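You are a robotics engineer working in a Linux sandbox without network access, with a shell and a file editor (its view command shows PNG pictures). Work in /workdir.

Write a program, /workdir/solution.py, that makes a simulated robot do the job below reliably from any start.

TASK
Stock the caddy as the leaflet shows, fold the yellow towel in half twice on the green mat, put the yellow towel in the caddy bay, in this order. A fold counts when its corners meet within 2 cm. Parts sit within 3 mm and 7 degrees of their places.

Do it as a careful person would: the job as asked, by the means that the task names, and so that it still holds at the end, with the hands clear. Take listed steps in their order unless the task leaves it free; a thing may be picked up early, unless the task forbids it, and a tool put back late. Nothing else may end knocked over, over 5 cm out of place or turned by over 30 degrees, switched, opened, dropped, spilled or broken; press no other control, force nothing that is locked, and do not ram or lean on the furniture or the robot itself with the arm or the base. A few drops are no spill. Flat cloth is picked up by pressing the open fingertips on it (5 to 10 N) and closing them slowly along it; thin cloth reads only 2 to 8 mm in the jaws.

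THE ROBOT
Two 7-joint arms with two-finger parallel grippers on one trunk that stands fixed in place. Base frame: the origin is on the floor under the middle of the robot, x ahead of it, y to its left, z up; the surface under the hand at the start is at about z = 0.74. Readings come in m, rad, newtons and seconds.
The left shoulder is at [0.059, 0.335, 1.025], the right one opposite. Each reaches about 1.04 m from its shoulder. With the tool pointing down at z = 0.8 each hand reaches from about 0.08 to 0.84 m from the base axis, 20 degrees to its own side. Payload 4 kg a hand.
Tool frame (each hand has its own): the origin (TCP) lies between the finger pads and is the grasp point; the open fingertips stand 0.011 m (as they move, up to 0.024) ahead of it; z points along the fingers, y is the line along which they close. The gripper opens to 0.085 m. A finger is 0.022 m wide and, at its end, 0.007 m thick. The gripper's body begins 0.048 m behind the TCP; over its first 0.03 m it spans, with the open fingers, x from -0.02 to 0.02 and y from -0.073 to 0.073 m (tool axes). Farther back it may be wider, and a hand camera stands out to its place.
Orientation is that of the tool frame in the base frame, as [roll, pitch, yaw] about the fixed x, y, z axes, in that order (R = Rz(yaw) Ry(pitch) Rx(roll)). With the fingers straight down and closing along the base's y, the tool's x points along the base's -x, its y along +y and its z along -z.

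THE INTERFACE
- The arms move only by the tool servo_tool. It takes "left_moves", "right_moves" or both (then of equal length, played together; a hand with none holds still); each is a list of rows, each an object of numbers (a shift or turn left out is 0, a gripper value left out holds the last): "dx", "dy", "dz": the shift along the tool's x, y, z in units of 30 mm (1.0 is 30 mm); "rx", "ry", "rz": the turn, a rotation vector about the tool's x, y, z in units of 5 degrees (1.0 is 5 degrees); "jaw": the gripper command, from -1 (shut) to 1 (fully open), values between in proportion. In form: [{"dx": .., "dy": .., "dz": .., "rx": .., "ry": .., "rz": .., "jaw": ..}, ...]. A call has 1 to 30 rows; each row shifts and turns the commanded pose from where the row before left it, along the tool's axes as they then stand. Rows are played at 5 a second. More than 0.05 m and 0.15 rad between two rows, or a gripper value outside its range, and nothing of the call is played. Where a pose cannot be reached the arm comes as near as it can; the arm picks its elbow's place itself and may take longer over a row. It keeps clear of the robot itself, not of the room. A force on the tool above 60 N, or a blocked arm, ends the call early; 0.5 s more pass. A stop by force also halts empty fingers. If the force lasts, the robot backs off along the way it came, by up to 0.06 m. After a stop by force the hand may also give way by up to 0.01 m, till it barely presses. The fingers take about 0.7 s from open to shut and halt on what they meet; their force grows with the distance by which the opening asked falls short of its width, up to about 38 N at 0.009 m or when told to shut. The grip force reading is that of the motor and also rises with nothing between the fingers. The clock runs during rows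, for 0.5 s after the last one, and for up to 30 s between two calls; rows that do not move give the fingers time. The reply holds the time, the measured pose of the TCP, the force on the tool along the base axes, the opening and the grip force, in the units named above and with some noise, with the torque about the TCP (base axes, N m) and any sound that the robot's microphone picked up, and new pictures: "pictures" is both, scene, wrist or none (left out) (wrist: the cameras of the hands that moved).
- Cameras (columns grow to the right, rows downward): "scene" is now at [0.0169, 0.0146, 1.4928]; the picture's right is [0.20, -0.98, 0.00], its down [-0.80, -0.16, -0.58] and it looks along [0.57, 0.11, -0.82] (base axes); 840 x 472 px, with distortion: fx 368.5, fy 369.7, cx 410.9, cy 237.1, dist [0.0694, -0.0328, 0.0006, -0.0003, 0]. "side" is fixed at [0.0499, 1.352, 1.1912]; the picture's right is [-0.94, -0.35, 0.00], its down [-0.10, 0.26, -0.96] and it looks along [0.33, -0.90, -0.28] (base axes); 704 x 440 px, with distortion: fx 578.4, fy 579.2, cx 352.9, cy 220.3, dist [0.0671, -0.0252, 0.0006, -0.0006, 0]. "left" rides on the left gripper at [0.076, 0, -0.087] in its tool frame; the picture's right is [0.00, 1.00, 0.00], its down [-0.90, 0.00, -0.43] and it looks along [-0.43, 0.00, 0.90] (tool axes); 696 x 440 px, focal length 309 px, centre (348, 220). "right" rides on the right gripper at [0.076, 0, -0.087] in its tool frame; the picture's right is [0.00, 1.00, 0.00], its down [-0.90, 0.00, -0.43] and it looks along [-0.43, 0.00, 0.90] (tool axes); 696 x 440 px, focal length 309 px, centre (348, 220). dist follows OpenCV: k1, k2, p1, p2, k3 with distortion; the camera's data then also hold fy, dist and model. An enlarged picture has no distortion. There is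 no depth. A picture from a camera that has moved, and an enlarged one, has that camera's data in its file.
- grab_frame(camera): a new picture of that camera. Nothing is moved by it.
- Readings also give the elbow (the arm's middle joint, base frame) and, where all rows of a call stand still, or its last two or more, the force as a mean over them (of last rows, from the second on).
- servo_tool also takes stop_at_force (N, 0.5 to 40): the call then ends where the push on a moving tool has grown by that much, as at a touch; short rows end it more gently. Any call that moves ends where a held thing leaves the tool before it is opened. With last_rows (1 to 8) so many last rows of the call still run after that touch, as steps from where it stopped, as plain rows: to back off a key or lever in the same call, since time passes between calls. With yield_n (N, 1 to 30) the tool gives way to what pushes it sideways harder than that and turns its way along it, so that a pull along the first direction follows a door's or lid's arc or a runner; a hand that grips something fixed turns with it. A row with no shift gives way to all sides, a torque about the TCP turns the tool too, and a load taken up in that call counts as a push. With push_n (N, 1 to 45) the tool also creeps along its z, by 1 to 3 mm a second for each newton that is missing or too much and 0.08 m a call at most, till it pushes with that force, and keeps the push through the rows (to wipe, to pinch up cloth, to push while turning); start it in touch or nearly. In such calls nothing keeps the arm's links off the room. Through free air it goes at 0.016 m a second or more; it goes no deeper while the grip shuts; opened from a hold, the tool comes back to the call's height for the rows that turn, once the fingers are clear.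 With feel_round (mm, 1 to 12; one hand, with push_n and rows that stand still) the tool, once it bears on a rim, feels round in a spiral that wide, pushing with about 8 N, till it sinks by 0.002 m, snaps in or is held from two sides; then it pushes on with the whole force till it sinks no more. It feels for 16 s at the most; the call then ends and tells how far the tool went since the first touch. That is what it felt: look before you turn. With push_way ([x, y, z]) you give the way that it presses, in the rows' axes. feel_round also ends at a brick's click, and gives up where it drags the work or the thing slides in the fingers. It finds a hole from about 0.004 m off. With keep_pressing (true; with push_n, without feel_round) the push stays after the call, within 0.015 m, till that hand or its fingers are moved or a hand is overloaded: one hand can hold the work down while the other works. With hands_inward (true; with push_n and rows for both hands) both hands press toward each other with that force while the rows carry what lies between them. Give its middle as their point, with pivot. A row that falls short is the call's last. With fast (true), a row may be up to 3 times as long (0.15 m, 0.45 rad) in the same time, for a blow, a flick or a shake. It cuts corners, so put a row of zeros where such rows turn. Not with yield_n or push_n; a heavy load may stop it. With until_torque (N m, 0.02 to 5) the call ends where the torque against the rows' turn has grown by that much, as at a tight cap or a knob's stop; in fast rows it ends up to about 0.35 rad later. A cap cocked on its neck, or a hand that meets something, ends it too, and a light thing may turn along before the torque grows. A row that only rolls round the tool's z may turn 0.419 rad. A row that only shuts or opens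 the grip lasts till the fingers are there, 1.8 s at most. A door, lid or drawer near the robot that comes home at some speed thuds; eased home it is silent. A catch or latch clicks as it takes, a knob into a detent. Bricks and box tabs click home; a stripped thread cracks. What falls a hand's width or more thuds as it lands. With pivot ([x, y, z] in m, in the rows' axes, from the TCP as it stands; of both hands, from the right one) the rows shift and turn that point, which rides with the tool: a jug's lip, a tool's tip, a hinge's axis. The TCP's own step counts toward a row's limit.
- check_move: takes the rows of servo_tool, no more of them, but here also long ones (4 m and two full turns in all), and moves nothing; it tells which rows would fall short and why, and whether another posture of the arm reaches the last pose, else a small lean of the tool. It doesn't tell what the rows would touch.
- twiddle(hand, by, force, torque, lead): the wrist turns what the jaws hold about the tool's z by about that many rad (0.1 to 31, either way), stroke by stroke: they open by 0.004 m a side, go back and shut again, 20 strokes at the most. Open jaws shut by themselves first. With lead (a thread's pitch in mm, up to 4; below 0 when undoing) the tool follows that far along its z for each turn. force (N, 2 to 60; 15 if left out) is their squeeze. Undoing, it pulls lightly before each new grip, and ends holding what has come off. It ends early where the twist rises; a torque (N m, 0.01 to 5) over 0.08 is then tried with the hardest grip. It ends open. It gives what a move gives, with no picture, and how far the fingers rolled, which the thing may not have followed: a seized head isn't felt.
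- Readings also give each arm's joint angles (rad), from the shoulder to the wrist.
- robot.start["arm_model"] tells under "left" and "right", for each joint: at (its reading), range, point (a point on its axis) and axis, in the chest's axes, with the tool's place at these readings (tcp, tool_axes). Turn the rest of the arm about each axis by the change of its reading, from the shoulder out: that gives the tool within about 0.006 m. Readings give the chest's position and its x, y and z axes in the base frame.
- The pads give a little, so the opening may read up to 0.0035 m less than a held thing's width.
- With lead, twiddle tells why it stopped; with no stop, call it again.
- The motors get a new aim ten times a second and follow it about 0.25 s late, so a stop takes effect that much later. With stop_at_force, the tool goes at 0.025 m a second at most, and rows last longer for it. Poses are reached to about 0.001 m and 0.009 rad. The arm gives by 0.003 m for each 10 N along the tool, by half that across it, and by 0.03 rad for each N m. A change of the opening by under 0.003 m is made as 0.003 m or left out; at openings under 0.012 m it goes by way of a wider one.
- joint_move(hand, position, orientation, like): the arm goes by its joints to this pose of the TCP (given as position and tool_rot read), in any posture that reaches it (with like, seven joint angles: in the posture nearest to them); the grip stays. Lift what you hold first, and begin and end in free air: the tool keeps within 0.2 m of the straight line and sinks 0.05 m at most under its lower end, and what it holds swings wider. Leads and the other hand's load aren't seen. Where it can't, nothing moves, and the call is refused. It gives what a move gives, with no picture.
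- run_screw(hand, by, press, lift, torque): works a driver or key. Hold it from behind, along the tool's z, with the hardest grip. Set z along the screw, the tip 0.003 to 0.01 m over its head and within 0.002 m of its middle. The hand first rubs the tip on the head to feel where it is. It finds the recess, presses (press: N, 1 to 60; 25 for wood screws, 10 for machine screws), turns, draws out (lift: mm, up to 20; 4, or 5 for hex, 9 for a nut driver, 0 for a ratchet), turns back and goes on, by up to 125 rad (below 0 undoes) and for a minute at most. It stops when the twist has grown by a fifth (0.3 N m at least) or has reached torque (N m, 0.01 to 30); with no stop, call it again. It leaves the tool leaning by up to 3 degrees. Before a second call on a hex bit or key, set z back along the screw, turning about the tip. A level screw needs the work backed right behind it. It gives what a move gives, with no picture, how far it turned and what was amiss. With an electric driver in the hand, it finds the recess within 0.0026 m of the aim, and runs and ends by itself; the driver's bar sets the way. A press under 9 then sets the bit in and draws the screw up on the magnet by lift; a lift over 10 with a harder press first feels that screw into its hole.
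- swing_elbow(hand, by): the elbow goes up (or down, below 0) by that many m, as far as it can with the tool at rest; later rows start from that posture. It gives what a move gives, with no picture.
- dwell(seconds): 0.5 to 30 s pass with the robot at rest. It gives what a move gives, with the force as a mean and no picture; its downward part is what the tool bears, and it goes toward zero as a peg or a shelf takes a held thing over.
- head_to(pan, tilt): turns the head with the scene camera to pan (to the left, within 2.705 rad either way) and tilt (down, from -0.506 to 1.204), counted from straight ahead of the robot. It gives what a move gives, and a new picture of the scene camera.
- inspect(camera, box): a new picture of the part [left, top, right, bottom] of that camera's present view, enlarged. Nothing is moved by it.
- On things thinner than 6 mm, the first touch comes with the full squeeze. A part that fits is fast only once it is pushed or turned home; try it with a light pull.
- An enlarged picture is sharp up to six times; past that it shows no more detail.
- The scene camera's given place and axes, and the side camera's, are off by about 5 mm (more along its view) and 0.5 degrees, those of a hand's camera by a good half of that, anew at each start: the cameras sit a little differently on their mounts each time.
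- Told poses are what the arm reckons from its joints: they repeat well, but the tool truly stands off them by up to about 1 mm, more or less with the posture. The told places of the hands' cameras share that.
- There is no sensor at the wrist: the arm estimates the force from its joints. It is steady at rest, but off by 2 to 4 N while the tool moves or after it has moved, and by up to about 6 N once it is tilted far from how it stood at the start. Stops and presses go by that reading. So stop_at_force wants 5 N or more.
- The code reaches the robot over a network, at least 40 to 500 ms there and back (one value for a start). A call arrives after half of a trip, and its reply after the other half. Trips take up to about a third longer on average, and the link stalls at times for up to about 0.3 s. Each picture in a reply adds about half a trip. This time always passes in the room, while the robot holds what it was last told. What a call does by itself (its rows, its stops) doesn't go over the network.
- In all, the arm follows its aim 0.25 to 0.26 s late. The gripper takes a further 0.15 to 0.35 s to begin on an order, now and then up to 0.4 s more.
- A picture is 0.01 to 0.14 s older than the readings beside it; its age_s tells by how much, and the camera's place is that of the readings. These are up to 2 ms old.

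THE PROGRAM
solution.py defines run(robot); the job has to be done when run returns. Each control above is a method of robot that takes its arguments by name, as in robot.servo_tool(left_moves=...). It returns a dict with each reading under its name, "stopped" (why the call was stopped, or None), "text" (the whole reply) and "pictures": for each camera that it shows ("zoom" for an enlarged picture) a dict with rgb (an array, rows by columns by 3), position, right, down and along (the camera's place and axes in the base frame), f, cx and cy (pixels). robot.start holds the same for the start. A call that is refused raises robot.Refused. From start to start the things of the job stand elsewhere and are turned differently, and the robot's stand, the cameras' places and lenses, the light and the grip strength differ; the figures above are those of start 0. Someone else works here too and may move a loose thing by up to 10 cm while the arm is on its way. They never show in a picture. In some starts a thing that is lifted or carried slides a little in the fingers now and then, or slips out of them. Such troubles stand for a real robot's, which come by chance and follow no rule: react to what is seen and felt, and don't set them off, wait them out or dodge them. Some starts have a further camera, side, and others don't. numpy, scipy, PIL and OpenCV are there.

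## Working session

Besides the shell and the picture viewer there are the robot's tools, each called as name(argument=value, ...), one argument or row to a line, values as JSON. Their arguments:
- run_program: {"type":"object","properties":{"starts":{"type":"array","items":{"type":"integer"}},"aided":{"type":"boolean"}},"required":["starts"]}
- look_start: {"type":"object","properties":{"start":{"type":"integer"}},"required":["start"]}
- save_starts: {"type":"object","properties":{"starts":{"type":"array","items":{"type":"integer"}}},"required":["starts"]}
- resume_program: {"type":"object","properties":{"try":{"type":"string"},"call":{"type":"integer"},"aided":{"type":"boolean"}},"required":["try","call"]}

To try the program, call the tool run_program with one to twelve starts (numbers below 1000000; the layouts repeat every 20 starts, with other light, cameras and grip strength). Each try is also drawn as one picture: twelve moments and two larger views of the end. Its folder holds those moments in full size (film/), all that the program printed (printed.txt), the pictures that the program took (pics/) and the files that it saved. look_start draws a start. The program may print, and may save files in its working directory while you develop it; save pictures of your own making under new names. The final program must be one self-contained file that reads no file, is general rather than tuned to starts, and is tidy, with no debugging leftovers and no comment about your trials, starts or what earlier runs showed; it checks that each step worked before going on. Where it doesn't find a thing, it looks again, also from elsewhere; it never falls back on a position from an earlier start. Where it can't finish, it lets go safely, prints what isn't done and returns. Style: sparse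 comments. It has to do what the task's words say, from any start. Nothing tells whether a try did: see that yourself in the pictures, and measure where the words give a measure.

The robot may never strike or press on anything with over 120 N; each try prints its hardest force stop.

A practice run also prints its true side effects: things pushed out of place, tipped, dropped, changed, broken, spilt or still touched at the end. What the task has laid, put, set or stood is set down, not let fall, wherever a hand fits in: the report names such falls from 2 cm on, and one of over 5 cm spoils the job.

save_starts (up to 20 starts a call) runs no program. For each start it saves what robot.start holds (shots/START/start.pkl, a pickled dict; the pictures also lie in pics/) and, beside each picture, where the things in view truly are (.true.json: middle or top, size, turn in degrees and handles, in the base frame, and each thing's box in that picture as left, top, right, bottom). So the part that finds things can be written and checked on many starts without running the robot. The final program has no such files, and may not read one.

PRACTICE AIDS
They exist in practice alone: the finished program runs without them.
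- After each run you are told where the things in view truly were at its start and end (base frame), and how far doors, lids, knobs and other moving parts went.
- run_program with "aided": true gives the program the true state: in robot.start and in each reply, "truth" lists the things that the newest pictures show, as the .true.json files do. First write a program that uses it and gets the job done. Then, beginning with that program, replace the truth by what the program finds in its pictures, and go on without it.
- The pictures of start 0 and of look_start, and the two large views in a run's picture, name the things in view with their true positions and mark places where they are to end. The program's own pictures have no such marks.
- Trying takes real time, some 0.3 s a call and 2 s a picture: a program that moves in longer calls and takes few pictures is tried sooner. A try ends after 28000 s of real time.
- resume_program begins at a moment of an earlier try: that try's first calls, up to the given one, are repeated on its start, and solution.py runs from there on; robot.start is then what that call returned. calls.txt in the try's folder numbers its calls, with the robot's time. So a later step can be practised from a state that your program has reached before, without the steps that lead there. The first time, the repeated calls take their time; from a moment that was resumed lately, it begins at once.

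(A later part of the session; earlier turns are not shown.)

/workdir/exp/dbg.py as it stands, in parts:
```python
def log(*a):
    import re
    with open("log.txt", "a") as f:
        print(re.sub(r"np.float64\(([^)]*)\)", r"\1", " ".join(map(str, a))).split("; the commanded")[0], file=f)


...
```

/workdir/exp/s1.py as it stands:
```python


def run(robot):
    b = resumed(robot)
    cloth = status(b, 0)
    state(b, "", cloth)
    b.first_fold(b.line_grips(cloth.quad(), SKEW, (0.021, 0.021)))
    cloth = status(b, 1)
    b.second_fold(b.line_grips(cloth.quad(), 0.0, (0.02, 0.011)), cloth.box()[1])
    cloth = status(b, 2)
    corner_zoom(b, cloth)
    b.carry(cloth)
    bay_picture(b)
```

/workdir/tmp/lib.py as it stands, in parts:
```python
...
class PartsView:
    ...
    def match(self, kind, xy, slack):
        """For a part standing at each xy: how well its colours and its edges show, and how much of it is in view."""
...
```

```bash
cd /workdir; cat tmp/big.py | head -20; python3 tmp/big.py 069 4 3:4 3:5 3:6 3:7 5:3 5:4 5:5 5:6 7:9 7:10 7:11 7:12; python3 -c "
import cv2; im=cv2.imread('/workdir/tmp/m.png'); print(im.shape); cv2.imwrite('/workdir/tmp/m.png', cv2.resize(im,None,fx=1200/im.shape[1],fy=1200/im.shape[1],interpolation=cv2.INTER_AREA))"
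```

```text
import sys,cv2,numpy as np
run=sys.argv[1]; cols=int(sys.argv[2]); ims=[]
for t in sys.argv[3:]:
    s,i=t.split(':')
    im=cv2.imread(f'runs/{run}_start{s}/it{int(i):02d}.jpg')[20:-20,20:-20]
    g=im.astype(np.float32)
    l=g.mean(-1,keepdims=True); m=cv2.GaussianBlur(l,(0,0),6)[...,None]
    im=np.clip(g*(1+1.5*(l-m)/(m+10)),0,255).astype(np.uint8)
    im=cv2.resize(im,(460,460),interpolation=cv2.INTER_CUBIC)
    cv2.putText(im,t,(4,16),0,0.6,(255,255,255),2); ims.append(im)
while len(ims)%cols: ims.append(ims[0]*0)
cv2.imwrite('tmp/m.png',np.vstack([np.hstack(ims[i:i+cols]) for i in range(0,len(ims),cols)]))
(1380, 1840, 3)
```

View /workdir/tmp/m.png

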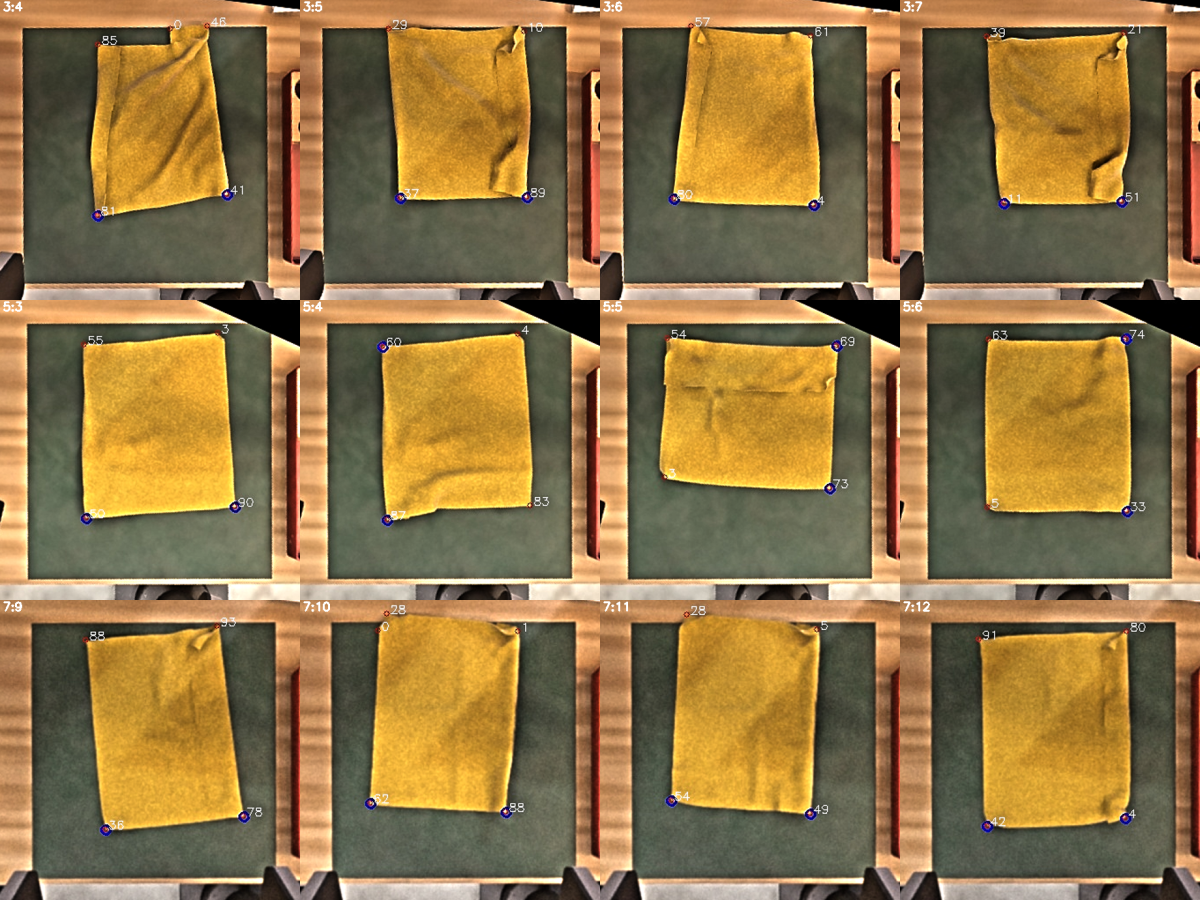

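```bash
cd /workdir; for r in 019 021; do grep -h -E "gaps (fold)" runs/${r}_*/log.txt | sed -e 's/   gaps //; s/, /,/g' | cut -c1-80 | head -26 | sed "s/^/$r /"; done; grep -n "def second_fold" -A22 runs/021_start*/solution.py | head -26 | cut -d- -f3- | cut -c1-200
```

```text
runs/021_start0/solution.py:1167:    def second_fold(self, cloth):
        width, span = cloth.box()
        if not self.take_near_edge(cloth, SKEW, 0.04):
            return False
        bar = Bar(self)
        tail = np.array([max(self.mat[0] - 0.18, 0.36), self.mat[1] - 0.09])
        try:
            bar.go((bar.middle + 0.08 * heading(SKEW), 0.15), (bar.middle + 0.2 * heading(SKEW), span + 0.02))
            bar.go((tail - 0.02 * X, span + 0.03), angle=np.pi / 2)
            self.fold_back(bar, tail, -X, span, width, 2)
            return True
        except Lost:
            self.spread(bar)
            return False

    def carry(self, cloth):
        span = (cloth.farthest(X) - cloth.farthest(-X))[0]
        if not self.take_near_edge(cloth, 0.0, 0.045):
            return False
        bar = Bar(self)
        way, angle = -heading(self.caddy[2]), self.caddy[2] + np.pi / 2
        middle = placed(self.caddy, BAY) - 0.006 * way
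        tail, edge = middle - span / 2 * way, middle + span / 2 * way

runs/021_start1/solution.py:1167:    def second_fold(self, cloth):
        width, span = cloth.box()
```

```bash
cd /workdir; grep -h "gaps" runs/021_*/log.txt | sed -e 's/   gaps //; s/, /,/g' | cut -c1-85 | head -40; grep -n "def fold_back" -A24 runs/021_start0/solution.py | cut -d- -f2- | cut -c1-170
```

```text
placed [((2,3),[-11,4,8]),((1,0),[-15,-10,17])]
let go [((2,3),[1,-3,20]),((0,1),[-13,6,1])]
lying [((2,3),[-3,-2,20]),((0,1),[1,14,1])]
placed [((1,2),[75,122,2]),((3,0),[4,6,15])]
let go [((2,1),[-76,-125,5]),((0,3),[-37,0,0])]
lying [((2,1),[115,-90,5]),((0,3),[35,13,0])]
hung [((3,2),[-50,25,205]),((1,0),[-9,-79,140])]
placed [((2,3),[-71,-23,1]),((1,0),[133,-64,12])]
let go [((2,3),[-70,-27,2]),((0,1),[-151,54,2])]
end [((2,3),[70,-27,2]),((0,1),[151,54,2])]
end [((1,0),[177,70,4]),((3,2),[-33,-236,16])]
end [((3,2),[9,288,3]),((0,1),[29,288,11])]
end [((3,2),[-268,1,4]),((0,1),[-237,-7,1])]
placed [((2,3),[-13,1,6]),((1,0),[-16,-15,6])]
let go [((2,3),[-1,-6,23]),((1,0),[-1,-16,22])]
lying [((2,3),[-6,-1,23]),((1,0),[-16,-3,22])]
placed [((2,1),[-64,-118,17]),((3,0),[-18,28,36])]
let go [((3,0),[33,43,34]),((2,1),[-56,-121,15])]
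lying [((2,1),[132,-17,15]),((3,0),[-54,-5,34])]
hung [((3,2),[-23,58,207]),((1,0),[18,-31,113])]
placed [((2,1),[-86,-61,13]),((3,0),[138,-21,36])]
let go [((2,1),[-102,-68,17]),((3,0),[147,-17,40])]
end [((2,1),[102,-68,17]),((3,0),[-147,-17,40])]
end [((0,3),[107,15,0]),((1,2),[-41,-6,3])]
end [((3,2),[254,32,9]),((0,1),[228,41,1])]
placed [((2,1),[-16,3,6]),((0,3),[9,14,5])]
let go [((2,1),[-4,-6,19]),((0,3),[5,8,4])]
lying [((2,1),[-7,2,19]),((0,3),[9,-3,4])]
placed [((0,1),[-13,1,7]),((3,2),[-14,-2,13])]
let go [((0,1),[1,1,16]),((3,2),[15,3,12])]
end [((0,1),[1,-1,16]),((3,2),[7,-13,12])]
end [((0,3),[116,38,0]),((1,2),[-45,63,2])]
end [((2,3),[219,-92,1]),((1,0),[277,-40,1])]
placed [((1,0),[15,6,10]),((3,2),[-13,0,7])]
let go [((0,1),[-14,-8,8]),((3,2),[2,2,14])]
lying [((0,1),[-12,11,8]),((3,2),[2,-1,14])]
placed max 63 [(0,[0,0,1]),(1,[-63,-4,1]),(3,[-25,-2,9]),(2,[-24,-4,18])]
let go max 66 [(0,[0,0,1]),(1,[-65,-3,1]),(2,[1,-4,3]),(3,[-13,2,3])]
end max 66 [(0,[0,0,1]),(1,[61,-23,1]),(2,[-2,-4,3]),(3,[13,-2,3])]
end [((1,2),[3,2,4]),((0,3),[84,-30,2])]
1124:    def fold_back(self, bar, tail, way, span, width, layers):
        """Lays the lower half of the hanging cloth from its tail on against way, and the held half back onto it."""
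        half = span / 2
        bar.go((bar.middle, span + 0.005), (tail - (half + 0.035) * way, half - 0.025), (tail - half * way, half - 0.012), speed=0.1)
        side = heading(bar.angle) * width / 2
        corners = self.tail_corners(bar, way, (tail + side, tail - side), 0.07)
        log("   width", mm(norm(corners[0] - corners[1]) - width))
        if abs(norm(corners[0] - corners[1]) - width) > 0.025:
            raise Lost
        for short, height in ((0.04, 0.03), (0.012, 0.005 + 0.003 * layers)):
            angle = bearing(corners[0] - corners[1])
            way = left_of(heading(angle)) * np.sign(left_of(heading(angle)) @ way)
            bar.go((corners.mean(0) - short * way, height), angle=angle, speed=0.08)
            if short > 0.02:
                corners = self.tail_corners(bar, way, corners, 0.02)
        gaps(self, "placed", way, heading(angle))
        self.let_go({h: way for h in HANDS}, 0.016 + 0.004 * layers)
        gaps(self, "let go", way, heading(angle))

    def first_fold(self, bar):
        tail = np.array([np.clip(0.52, self.mat[0] - 0.04, self.mat[0] + 0.04), self.mat[1] - 0.11])
        way, length = -left_of(heading(SKEW)), None
        try:
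            self.hang(bar, tail + 0.02 * way, 0.35, SKEW)
            length = self.stretch(bar, 0.35)
```

```bash
cd /workdir; python3 - <<'EOF'
import cv2,numpy as np
ims=[]
for t in "2:07 4:07 9:04 10:18 4:14 11:04 6:16 10:25 11:11".split():
    s,i=t.split(':'); im=cv2.imread(f'runs/069_start{s}/zg{i}.jpg')
    g=im.astype(np.float32); l=g.mean(-1,keepdims=True); m=cv2.GaussianBlur(l,(0,0),8)[...,None]
    im=np.clip(g*(1+1.5*(l-m)/(m+10)),0,255).astype(np.uint8)
    h,w=im.shape[:2]; im=cv2.resize(im[h//4:,w//8:-w//8],(420,270),interpolation=cv2.INTER_AREA)
    cv2.putText(im,t,(4,16),0,0.6,(255,255,255),2); ims.append(im)
cv2.imwrite('tmp/m.png',np.vstack([np.hstack(ims[i:i+3]) for i in range(0,9,3)]))
EOF
for s in 2 4 9 10 11 6 1 7; do grep -A6 -E "gaps rolled" runs/069_start$s/log.txt | grep -E "rolled|down|pinched" | sed 's/   gaps //; s/, /,/g' | tr '\n' ' ' | sed 's/rolled/\n'$s'/g'; done | cut -c1-150
```

```text
2 [((3,2),[-8,-2,3]),((1,0),[9,5,2])]    down [2.5,6.3] [4.8,4.1] [0.0,-0.45]    pinched [0.0019,0.0016] 
2 [((2,3),[6,-1,2]),((1,0),[10,-2,8])]    down [1.9,6.1] [4.6,4.9] [0.0,-0.45]    pinched [0.0035,0.0016] 
4 [((0,3),[2,-6,5]),((1,2),[6,-8,0])]    down [2.4,4.1] [5.3,6.0] [0.0,-0.3]    pinched [0.0024,0.0044] 
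4 [((0,3),[8,-2,3]),((1,2),[7,-6,0])]    down [1.7,3.4] [5.0,5.8] [0.0,-0.3]    pinched [0.0041,0.0027] 
9 [((1,2),[7,3,3]),((0,3),[11,6,7])]    down [1.8,4.9] [3.5,6.6] [0.0,-0.3]    pinched [0.0,0.0016] 
9 [((3,2),[-7,-12,1]),((1,0),[-33,0,2])]    down [2.8,2.9] [5.0,6.3] [0.0,0.0]    pinched [0.0023,0.0023] 
10 [((0,1),[-6,0,2]),((2,3),[9,8,1])]    down [2.1,6.0] [4.2,4.7] [0.0,-0.45]    pinched [0.0036,0.002] 
10 [((2,3),[16,-3,13]),((1,0),[8,0,10])]    down [2.2,4.9] [5.2,4.8] [0.0,-0.45]    pinched [0.002,0.0023] 
10 [((2,3),[-9,-4,2]),((0,1),[11,4,3])]    down [2.2,6.4] [6.0,5.5] [0.0,-0.45]    pinched [0.0036,0.0032] 
11 [((0,3),[10,-2,12]),((1,2),[6,-5,2])]    down [0.9,3.5] [4.2,5.8] [0.0,-0.3]    pinched [0.0043,0.0029] 
11 [((2,1),[5,-8,4]),((3,0),[13,-2,4])]    down [1.0,3.4] [4.0,4.7] [0.0,-0.3]    pinched [0.0052,0.0023] 
6 [((2,1),[13,-13,10]),((3,0),[9,-3,5])]    down [2.2,4.5] [-1.5,3.1] [0.0,-0.3] 
1 [((1,2),[6,6,2]),((0,3),[13,9,3])]    down [1.7,3.3] [5.3,6.3] [0.0,-0.3]    pinched [0.0044,0.0024] 
1 [((1,0),[9,6,8]),((2,3),[16,19,14])]    down [3.7,2.5] [5.1,5.4] [-0.1,-0.1]    pinched [0.0036,0.0024] 
1 [((2,1),[11,-11,4]),((3,0),[25,-8,2])]    down [4.0,2.9] [5.9,5.5] [-0.15,-0.15]    pinched [0.008,0.0092] 
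7 [((2,3),[8,-6,6]),((1,0),[18,5,21])]    down [1.8,6.3] [4.6,6.0] [0.0,-0.45]    pinched [0.0039,0.0016] 
```

View /workdir/tmp/m.png

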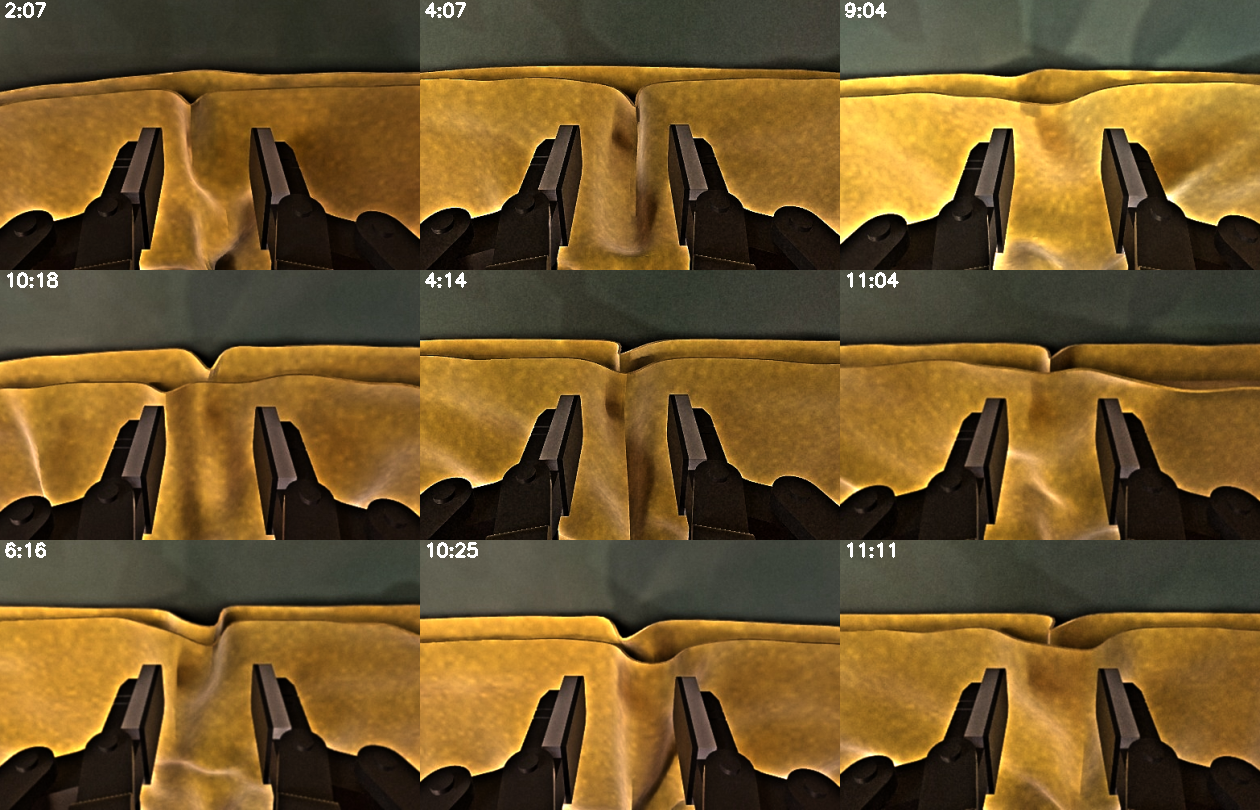

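```bash
cd /workdir; cat > tmp/d2.py <<'EOF'
import sys,re,glob,numpy as np
rows={}
for f in sorted(glob.glob('/workdir/runs/%s_start*/log.txt'%sys.argv[1])):
    prev=None
    for blk in open(f).read().split('\n=== ')[1:]:
        m=re.search(r'  \* .*stray \d+ (.*)',blk)
        if m and prev:
            for c in m.group(1).split(' | '):
                g=re.match(r'(.)(.)\d r(\d+) z(-?\d+) s(\d+)',c)
                held=(g.group(1)=='f')==(prev[1]=='+')
                rows.setdefault((prev,'held' if held else 'tail'),[]).append([int(g.group(k)) for k in(3,4,5)])
        b=re.search(r'best [\d.]+ \(array\(\[(.)',blk); p=re.search(r'pinched \[([\d.]+), ([\d.]+)',blk)
        if b and p and float(p.group(1))*float(p.group(2))>0: way='-' if b.group(1)=='-' else '+'; prev='F'+way
        elif 'ironed' in blk and prev: prev='I'+prev[1]
        else: prev=None
for k in sorted(rows):
    a=np.array(rows[k]); print(k,len(a),'r pct',np.percentile(a[:,0],(25,50,75,90)).round(),'z',np.percentile(a[:,1],(25,50,75,90)).round(),'r>14: %.2f'%(a[:,0]>14).mean(), 'of them low z: %.2f'%(a[a[:,0]>14,1]<4).mean())
EOF
python3 tmp/d2.py 069; python3 tmp/d2.py 065; python3 tmp/big.py 069 6 5:8 5:9 5:12 5:14 5:16 5:22 0:12 0:14 0:19 0:21 6:12 6:14; python3 - <<'EOF'
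import cv2,glob,numpy as np
im=cv2.imread('/workdir/tmp/m.png'); im=cv2.resize(im,(1380,460),interpolation=cv2.INTER_AREA)
n=[cv2.resize(cv2.imread(f),(345,218),interpolation=cv2.INTER_AREA) for f in sorted(glob.glob('/workdir/runs/069_*/notip*.jpg'))[:4]]
cv2.imwrite('/workdir/tmp/m.png',np.vstack([im,np.hstack(n)]))
EOF
```

```text
('F+', 'held') 84 r pct [ 6. 13. 18. 28.] z [ 4. 11. 14. 17.] r>14: 0.40 of them low z: 0.21
('F+', 'tail') 84 r pct [ 5.  9. 15. 26.] z [ 1.  2.  7. 13.] r>14: 0.26 of them low z: 0.27
('F-', 'held') 40 r pct [ 7. 10. 17. 28.] z [ 1. 11. 14. 15.] r>14: 0.38 of them low z: 0.40
('F-', 'tail') 40 r pct [ 6. 10. 19. 33.] z [ 1.  1.  7. 17.] r>14: 0.33 of them low z: 0.31
('I+', 'held') 74 r pct [ 6.  9. 16. 24.] z [ 2.  8. 12. 16.] r>14: 0.30 of them low z: 0.32
('I+', 'tail') 74 r pct [ 6. 10. 16. 23.] z [ 1.  4. 10. 15.] r>14: 0.32 of them low z: 0.04
('I-', 'held') 24 r pct [ 7. 10. 12. 20.] z [ 2.  8. 13. 14.] r>14: 0.21 of them low z: 0.80
('I-', 'tail') 24 r pct [ 9. 10. 26. 37.] z [ 1.  1.  8. 18.] r>14: 0.46 of them low z: 0.27
('F+', 'held') 36 r pct [ 7. 18. 34. 64.] z [ 1. 12. 14. 20.] r>14: 0.56 of them low z: 0.35
('F+', 'tail') 36 r pct [ 9. 11. 20. 48.] z [ 1.  2. 10. 17.] r>14: 0.42 of them low z: 0.47
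('F-', 'held') 38 r pct [ 7. 11. 21. 36.] z [ 4. 12. 16. 17.] r>14: 0.37 of them low z: 0.29
('F-', 'tail') 38 r pct [ 6. 10. 17. 27.] z [ 1.  1.  9. 14.] r>14: 0.32 of them low z: 0.58
('I+', 'held') 43 r pct [ 6. 15. 22. 34.] z [ 1.  5. 16. 23.] r>14: 0.51 of them low z: 0.64
('I+', 'tail') 45 r pct [ 6.  9. 21. 45.] z [ 1.  3. 12. 16.] r>14: 0.36 of them low z: 0.56
('I-', 'held') 40 r pct [ 6.  9. 19. 26.] z [ 4. 11. 14. 21.] r>14: 0.35 of them low z: 0.29
('I-', 'tail') 40 r pct [ 5.  8. 17. 34.] z [ 1.  1.  9. 16.] r>14: 0.30 of them low z: 0.58
```

View /workdir/tmp/m.png

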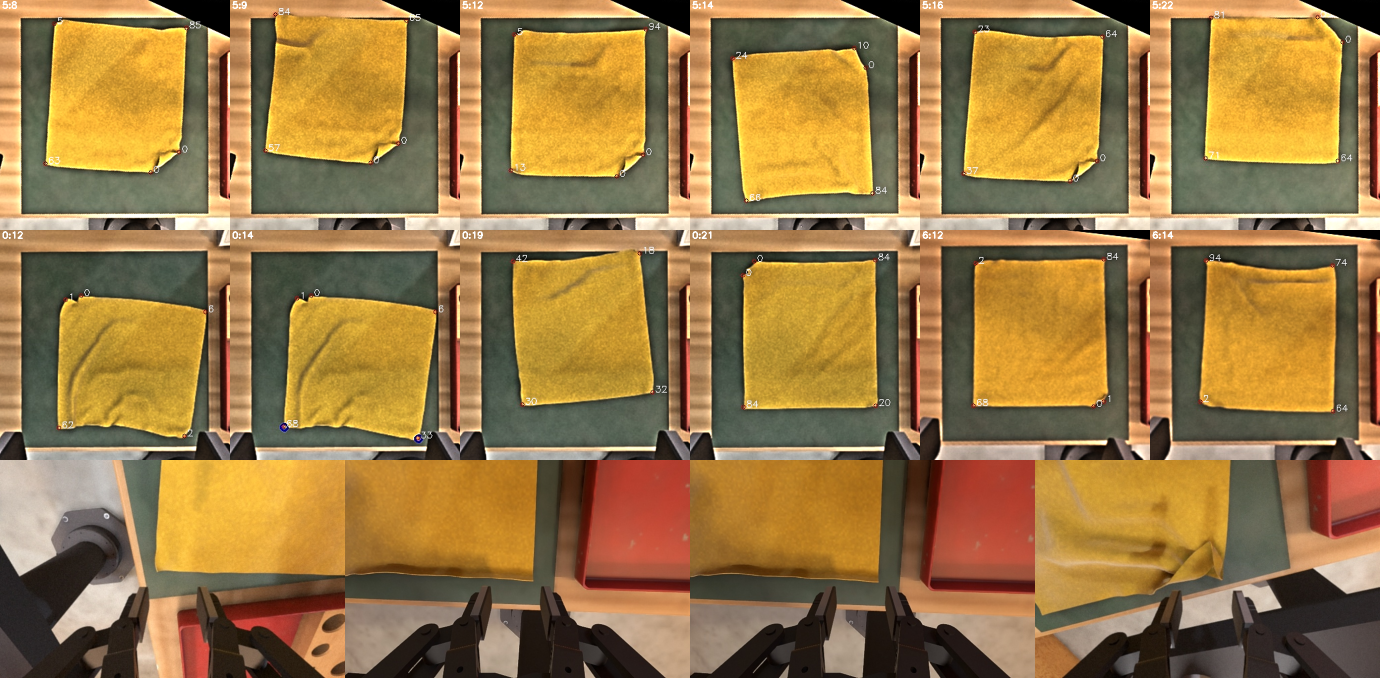

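```bash
cd /workdir; wc -l src/*.py exp/dbg.py exp/r*.py exp/s1.py; cat mk2.sh mk4.sh; cat src/base.py
```

```text
  263 src/base.py
   98 src/caddy.py
  154 src/cloth.py
  123 src/parts.py
   54 src/see.py
  222 src/shop.py
  522 src/towel.py
  174 exp/dbg.py
   12 exp/r1.py
   21 exp/r2.py
   28 exp/r3.py
   24 exp/res.py
   34 exp/res2.py
   13 exp/s1.py
 1742 total
cd /workdir; ./mk.sh src/base.py src/see.py src/caddy.py src/parts.py src/cloth.py src/shop.py src/towel.py exp/dbg.py "$@"
#!/bin/sh
# mk4.sh exp.py "dict"
{ echo; echo; echo "POINTS = $(cat exp/points.json)"; echo "V = dict($2)"; cat exp/res2.py "$1"; } > tmp/_x.py && ./mk2.sh tmp/_x.py
import copy
import functools
import itertools

import cv2
import numpy as np
from scipy import ndimage
from scipy.optimize import least_squares
from scipy.spatial.transform import Rotation as Rot

HANDS = ("left", "right")
DOWN = np.diag([-1.0, 1.0, -1.0])
MAX_OPEN = 0.085
UP = np.array([0.0, 0.0, 1.0])
SHOULDER = {"left": np.array([0.059, 0.335, 1.025]), "right": np.array([0.059, -0.335, 1.025])}
ROLL_SIGN = {"left": -1, "right": 1}
UPPER_ARM, FOREARM, WRIST_TO_TCP = 0.421, 0.314, 0.31


def unit(v):
    v = np.asarray(v, float)
    return v / (np.linalg.norm(v) + 1e-12)


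def norm(v):
    return float(np.linalg.norm(v))


def wrap(a):
    return (a + np.pi) % (2 * np.pi) - np.pi


def heading(a):
    return np.array([np.cos(a), np.sin(a)])


def bearing(v):
    return float(np.arctan2(v[1], v[0]))


def at(xy, z):
    return np.array([xy[0], xy[1], z], float)


def turn(axis, angle):
    return Rot.from_rotvec(unit(axis) * angle).as_matrix()


def down(yaw, lean=(0.0, 0.0)):
    """Fingers down, leaning toward the level vector lean by its length; at yaw 0 the camera is on the robot's side."""
    return Rot.from_rotvec([lean[1], -lean[0], 0.0]).as_matrix() @ turn(UP, yaw) @ DOWN


def yaw_lean(R):
    lean = unit(R[:2, 2]) * np.arccos(np.clip(-R[2, 2], -1, 1))
    upright = Rot.from_rotvec([lean[1], -lean[0], 0.0]).as_matrix().T @ R
    return float(np.arctan2(-upright[0, 1], upright[1, 1])), lean


def outward(hand, p):
    return bearing(np.asarray(p)[:2] - SHOULDER[hand][:2])


def elbow_and_wrist(hand, p, R):
    wrist = p - WRIST_TO_TCP * R[:, 2]
    v = wrist - SHOULDER[hand]
    d = norm(v)
    slope = np.arcsin(v[2] / d) + np.arccos(np.clip((d * d + UPPER_ARM ** 2 - FOREARM ** 2) / (2 * d * UPPER_ARM), -1, 1))
    return SHOULDER[hand] + UPPER_ARM * at(unit(v[:2]) * np.cos(slope), np.sin(slope)), wrist


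def in_reach(hand, p, R, margin=0.03):
    elbow, wrist = elbow_and_wrist(hand, p, R)
    return 0.27 < norm(wrist - SHOULDER[hand]) < UPPER_ARM + FOREARM - margin and unit(wrist - elbow) @ R[:, 2] > np.cos(1.9)


def arm_balls(hand, p, R):
    elbow, wrist = elbow_and_wrist(hand, p, R)
    return np.c_[np.r_[np.linspace(SHOULDER[hand], elbow, 6), np.linspace(elbow, wrist, 5)], np.linspace(0.1, 0.06, 11)]


def reaching(hand, p, yaw, lean=(0.0, 0.0)):
    """This orientation, leaning outward or inward by as much as it takes to reach p."""
    for extra in sorted(np.arange(-1.2, 1.2, 0.04), key=abs):
        R = down(yaw, np.asarray(lean) + extra * heading(outward(hand, p)))
        if in_reach(hand, np.asarray(p, float), R):
            return R
    return down(yaw, lean)


def tip(w):
    """How far the fingertips stand ahead of the TCP at this opening."""
    return 0.011 + 0.055 * (np.sqrt(1 - ((w / 2 - 0.005) / 0.057) ** 2) - 0.753)


def hand_balls(p, R, w):
    """Fingers, gripper, cameras and wrist as rows of centre and radius; the fingers come first."""
    balls = [(0, s * (w / 2 + 0.004), z, 0.012) for z in (0.005, -0.012) for s in (-1, 1)]
    for s in (-1, 1):
        balls += [(0, s * (w / 2 + 0.008), -0.03, 0.017), (0, s * (w / 4 + 0.034), -0.06, 0.02), (0.055, s * 0.028, -0.152, 0.025)]
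    balls += [(0, 0, -0.09, 0.04), (0, 0, -0.13, 0.042), (0, 0, -0.18, 0.042), (0, 0, -0.24, 0.055), (0, 0, -0.31, 0.07)]
    balls = np.array(balls + [(0.076, 0, -0.1, 0.02)])
    return np.c_[p + balls[:, :3] @ R.T, balls[:, 3]]


def gap_to_posts(balls, posts):
    """The least distance to upright cylinders given as rows of x, y, radius, top."""
    if not len(posts):
        return 1.0
    posts = np.asarray(posts, float)
    aside = np.linalg.norm(balls[:, None, :2] - posts[:, :2], axis=-1) - posts[:, 2]
    above = balls[:, None, 2] - posts[:, 3]
    return float((np.hypot(np.maximum(aside, 0), np.maximum(above, 0)) - balls[:, None, 3]).min())


def gap_between(a, b):
    return float((np.linalg.norm(a[:, None, :3] - b[:, :3], axis=-1) - a[:, None, 3] - b[:, 3]).min())


def roll(hand, p, yaw):
    """The last joint's turn from its natural place; its stops lie near half a turn either way."""
    return wrap(yaw - outward(hand, p) - np.pi)


def unwound(hand, p, R):
    """A pose as position, yaw and lean, with the yaw counted so that the last joint never has to pass its stop."""
    yaw, lean = yaw_lean(R)
    return np.r_[p, outward(hand, p) + (yaw - outward(hand, p)) % (2 * np.pi), lean]


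def eye_pose(hand, target, yaw, distance, ahead=0.03):
    """A pose within reach from which the hand's camera has the target in view."""
    for lean in sorted(np.arange(-0.8, 1.2, 0.04), key=abs):
        R = down(yaw, lean * heading(outward(hand, target)))
        p = target - R @ [ahead, 0, distance]
        if in_reach(hand, p, R):
            break
    return p, R


class View:
    """A picture with its camera."""

    def __init__(self, pic):
        self.rgb = np.ascontiguousarray(pic["rgb"])
        self.pos = np.array(pic["position"], float)
        u, _, vt = np.linalg.svd(np.array([pic["right"], pic["down"], pic["along"]], float).T)
        self.R = u @ vt
        self.K = np.array([[pic["f"], 0, pic["cx"]], [0, pic.get("fy", pic["f"]), pic["cy"]], [0, 0, 1]], float)
        self.dist = np.array(pic.get("dist", np.zeros(5)), float)

    def corrected(self, error):
        view = copy.copy(self)
        view.pos, view.R = self.pos + self.R @ error[:3], self.R @ Rot.from_rotvec(error[3:]).as_matrix()
        return view

    def project(self, points):
        c = (np.asarray(points, float) - self.pos) @ self.R
        z = np.maximum(c[..., 2], 1e-3)
        x, y = c[..., 0] / z, c[..., 1] / z
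        if self.dist.any():
            k1, k2, p1, p2, k3 = self.dist
            r2 = x * x + y * y
            q = np.minimum(r2, 2.5)
            s = 1 + q * (k1 + q * (k2 + q * k3))
            x, y = x * s + 2 * p1 * x * y + p2 * (r2 + 2 * x * x), y * s + p1 * (r2 + 2 * y * y) + 2 * p2 * x * y
        return np.stack([self.K[0, 0] * x + self.K[0, 2], self.K[1, 1] * y + self.K[1, 2]], -1)

    def rays(self, pixels):
        px = np.asarray(pixels, float)
        n = cv2.undistortPoints(px.reshape(-1, 1, 2), self.K, self.dist).reshape(-1, 2)
        d = np.c_[n, np.ones(len(n))] @ self.R.T
        return (d / np.linalg.norm(d, axis=1, keepdims=True)).reshape(px.shape[:-1] + (3,))

    def on_level(self, pixels, z):
        d = self.rays(pixels)
        return self.pos + d * ((z - self.pos[2]) / d[..., 2:3])

    def sample(self, points, image=None):
        px = self.project(points).astype(np.float32)
        return cv2.remap(self.rgb if image is None else image, px[..., 0], px[..., 1], cv2.INTER_LINEAR)


class Body:
    """The robot with its last readings."""

    def __init__(self, robot):
        self.robot = robot
        self.state = {}
        self.note(robot.start)
        self.jaw = {h: 2 * min(self.width(h), MAX_OPEN) / MAX_OPEN - 1 for h in HANDS}

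    def note(self, reply):
        self.state.update(reply)
        return reply

    def pos(self, hand):
        return np.array(self.state[hand + "_position"], float)

    def rot(self, hand):
        return Rot.from_euler("xyz", self.state[hand + "_tool_rot"]).as_matrix()

    def width(self, hand):
        return self.state[hand + "_gripper_width"]

    def force(self, hand):
        return np.array(self.state[hand + "_force"], float)

    def joints(self, hand):
        return np.array(self.state[hand + "_joint angles"], float)

    def leaning(self, hand, p):
        """The pose at p with the hand turned as it is, as far as that is in reach."""
        return p, reaching(hand, p, *yaw_lean(self.rot(hand)))

    def rows(self, paths, speed=0.2, spin=0.7):
        """Rows through each hand's waypoints (position, orientation, opening); None keeps a value."""
        now = {}
        for h in paths:
            yaw, lean = yaw_lean(self.rot(h))
            by_joint = np.pi + ROLL_SIGN[h] * self.joints(h)[6] + outward(h, self.pos(h))
            now[h] = np.r_[self.pos(h), by_joint + wrap(yaw - by_joint), lean, self.jaw[h]]
        out = {h: [] for h in paths}
        for points in zip(*paths.values()):
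            goal, n = {}, 1.0
            for h, point in zip(paths, points):
                p, R, w = (tuple(point) + (None, None))[:3]
                g = goal[h] = now[h].copy()
                if p is not None:
                    g[:3] = p
                if R is not None:
                    g[:6] = unwound(h, g[:3], R)
                if w is not None:
                    g[6] = np.clip(2 * w / MAX_OPEN - 1, -1, 1)
                d = g - now[h]
                n = max(n, 5 * norm(d[:3]) / speed, 5 * (abs(d[3]) + norm(d[4:6])) / spin)
            for h in paths:
                line = np.linspace(now[h], goal[h], int(np.ceil(n - 1e-6)) + 1)
                for a, b in zip(line, line[1:]):
                    Ra, Rb = down(a[3], a[4:6]), down(b[3], b[4:6])
                    step = np.r_[Ra.T @ (b - a)[:3] / 0.03, Rot.from_matrix(Ra.T @ Rb).as_rotvec(degrees=True) / 5, b[6]]
                    out[h].append(dict(zip(("dx", "dy", "dz", "rx", "ry", "rz", "jaw"), map(float, step))))
            now = goal
        return out

    def play(self, rows, pictures=None, **options):
        n = len(next(iter(rows.values())))
        for i in range(0, n, 30):
            call = {h + "_moves": r[i:i + 30] for h, r in rows.items()}
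            if pictures and i + 30 >= n:
                call["pictures"] = pictures
            reply = self.note(self.robot.servo_tool(**call, **options))
            for h, r in rows.items():
                self.jaw[h] = r[i:i + 30][-1]["jaw"]
            if reply["stopped"]:
                break
        return reply

    def go(self, paths, speed=0.2, spin=0.7, **options):
        return self.play(self.rows(paths, speed, spin), **options)

    def move(self, hand, p=None, R=None, w=None, **options):
        return self.go({hand: [(p, R, w)]}, **options)
```

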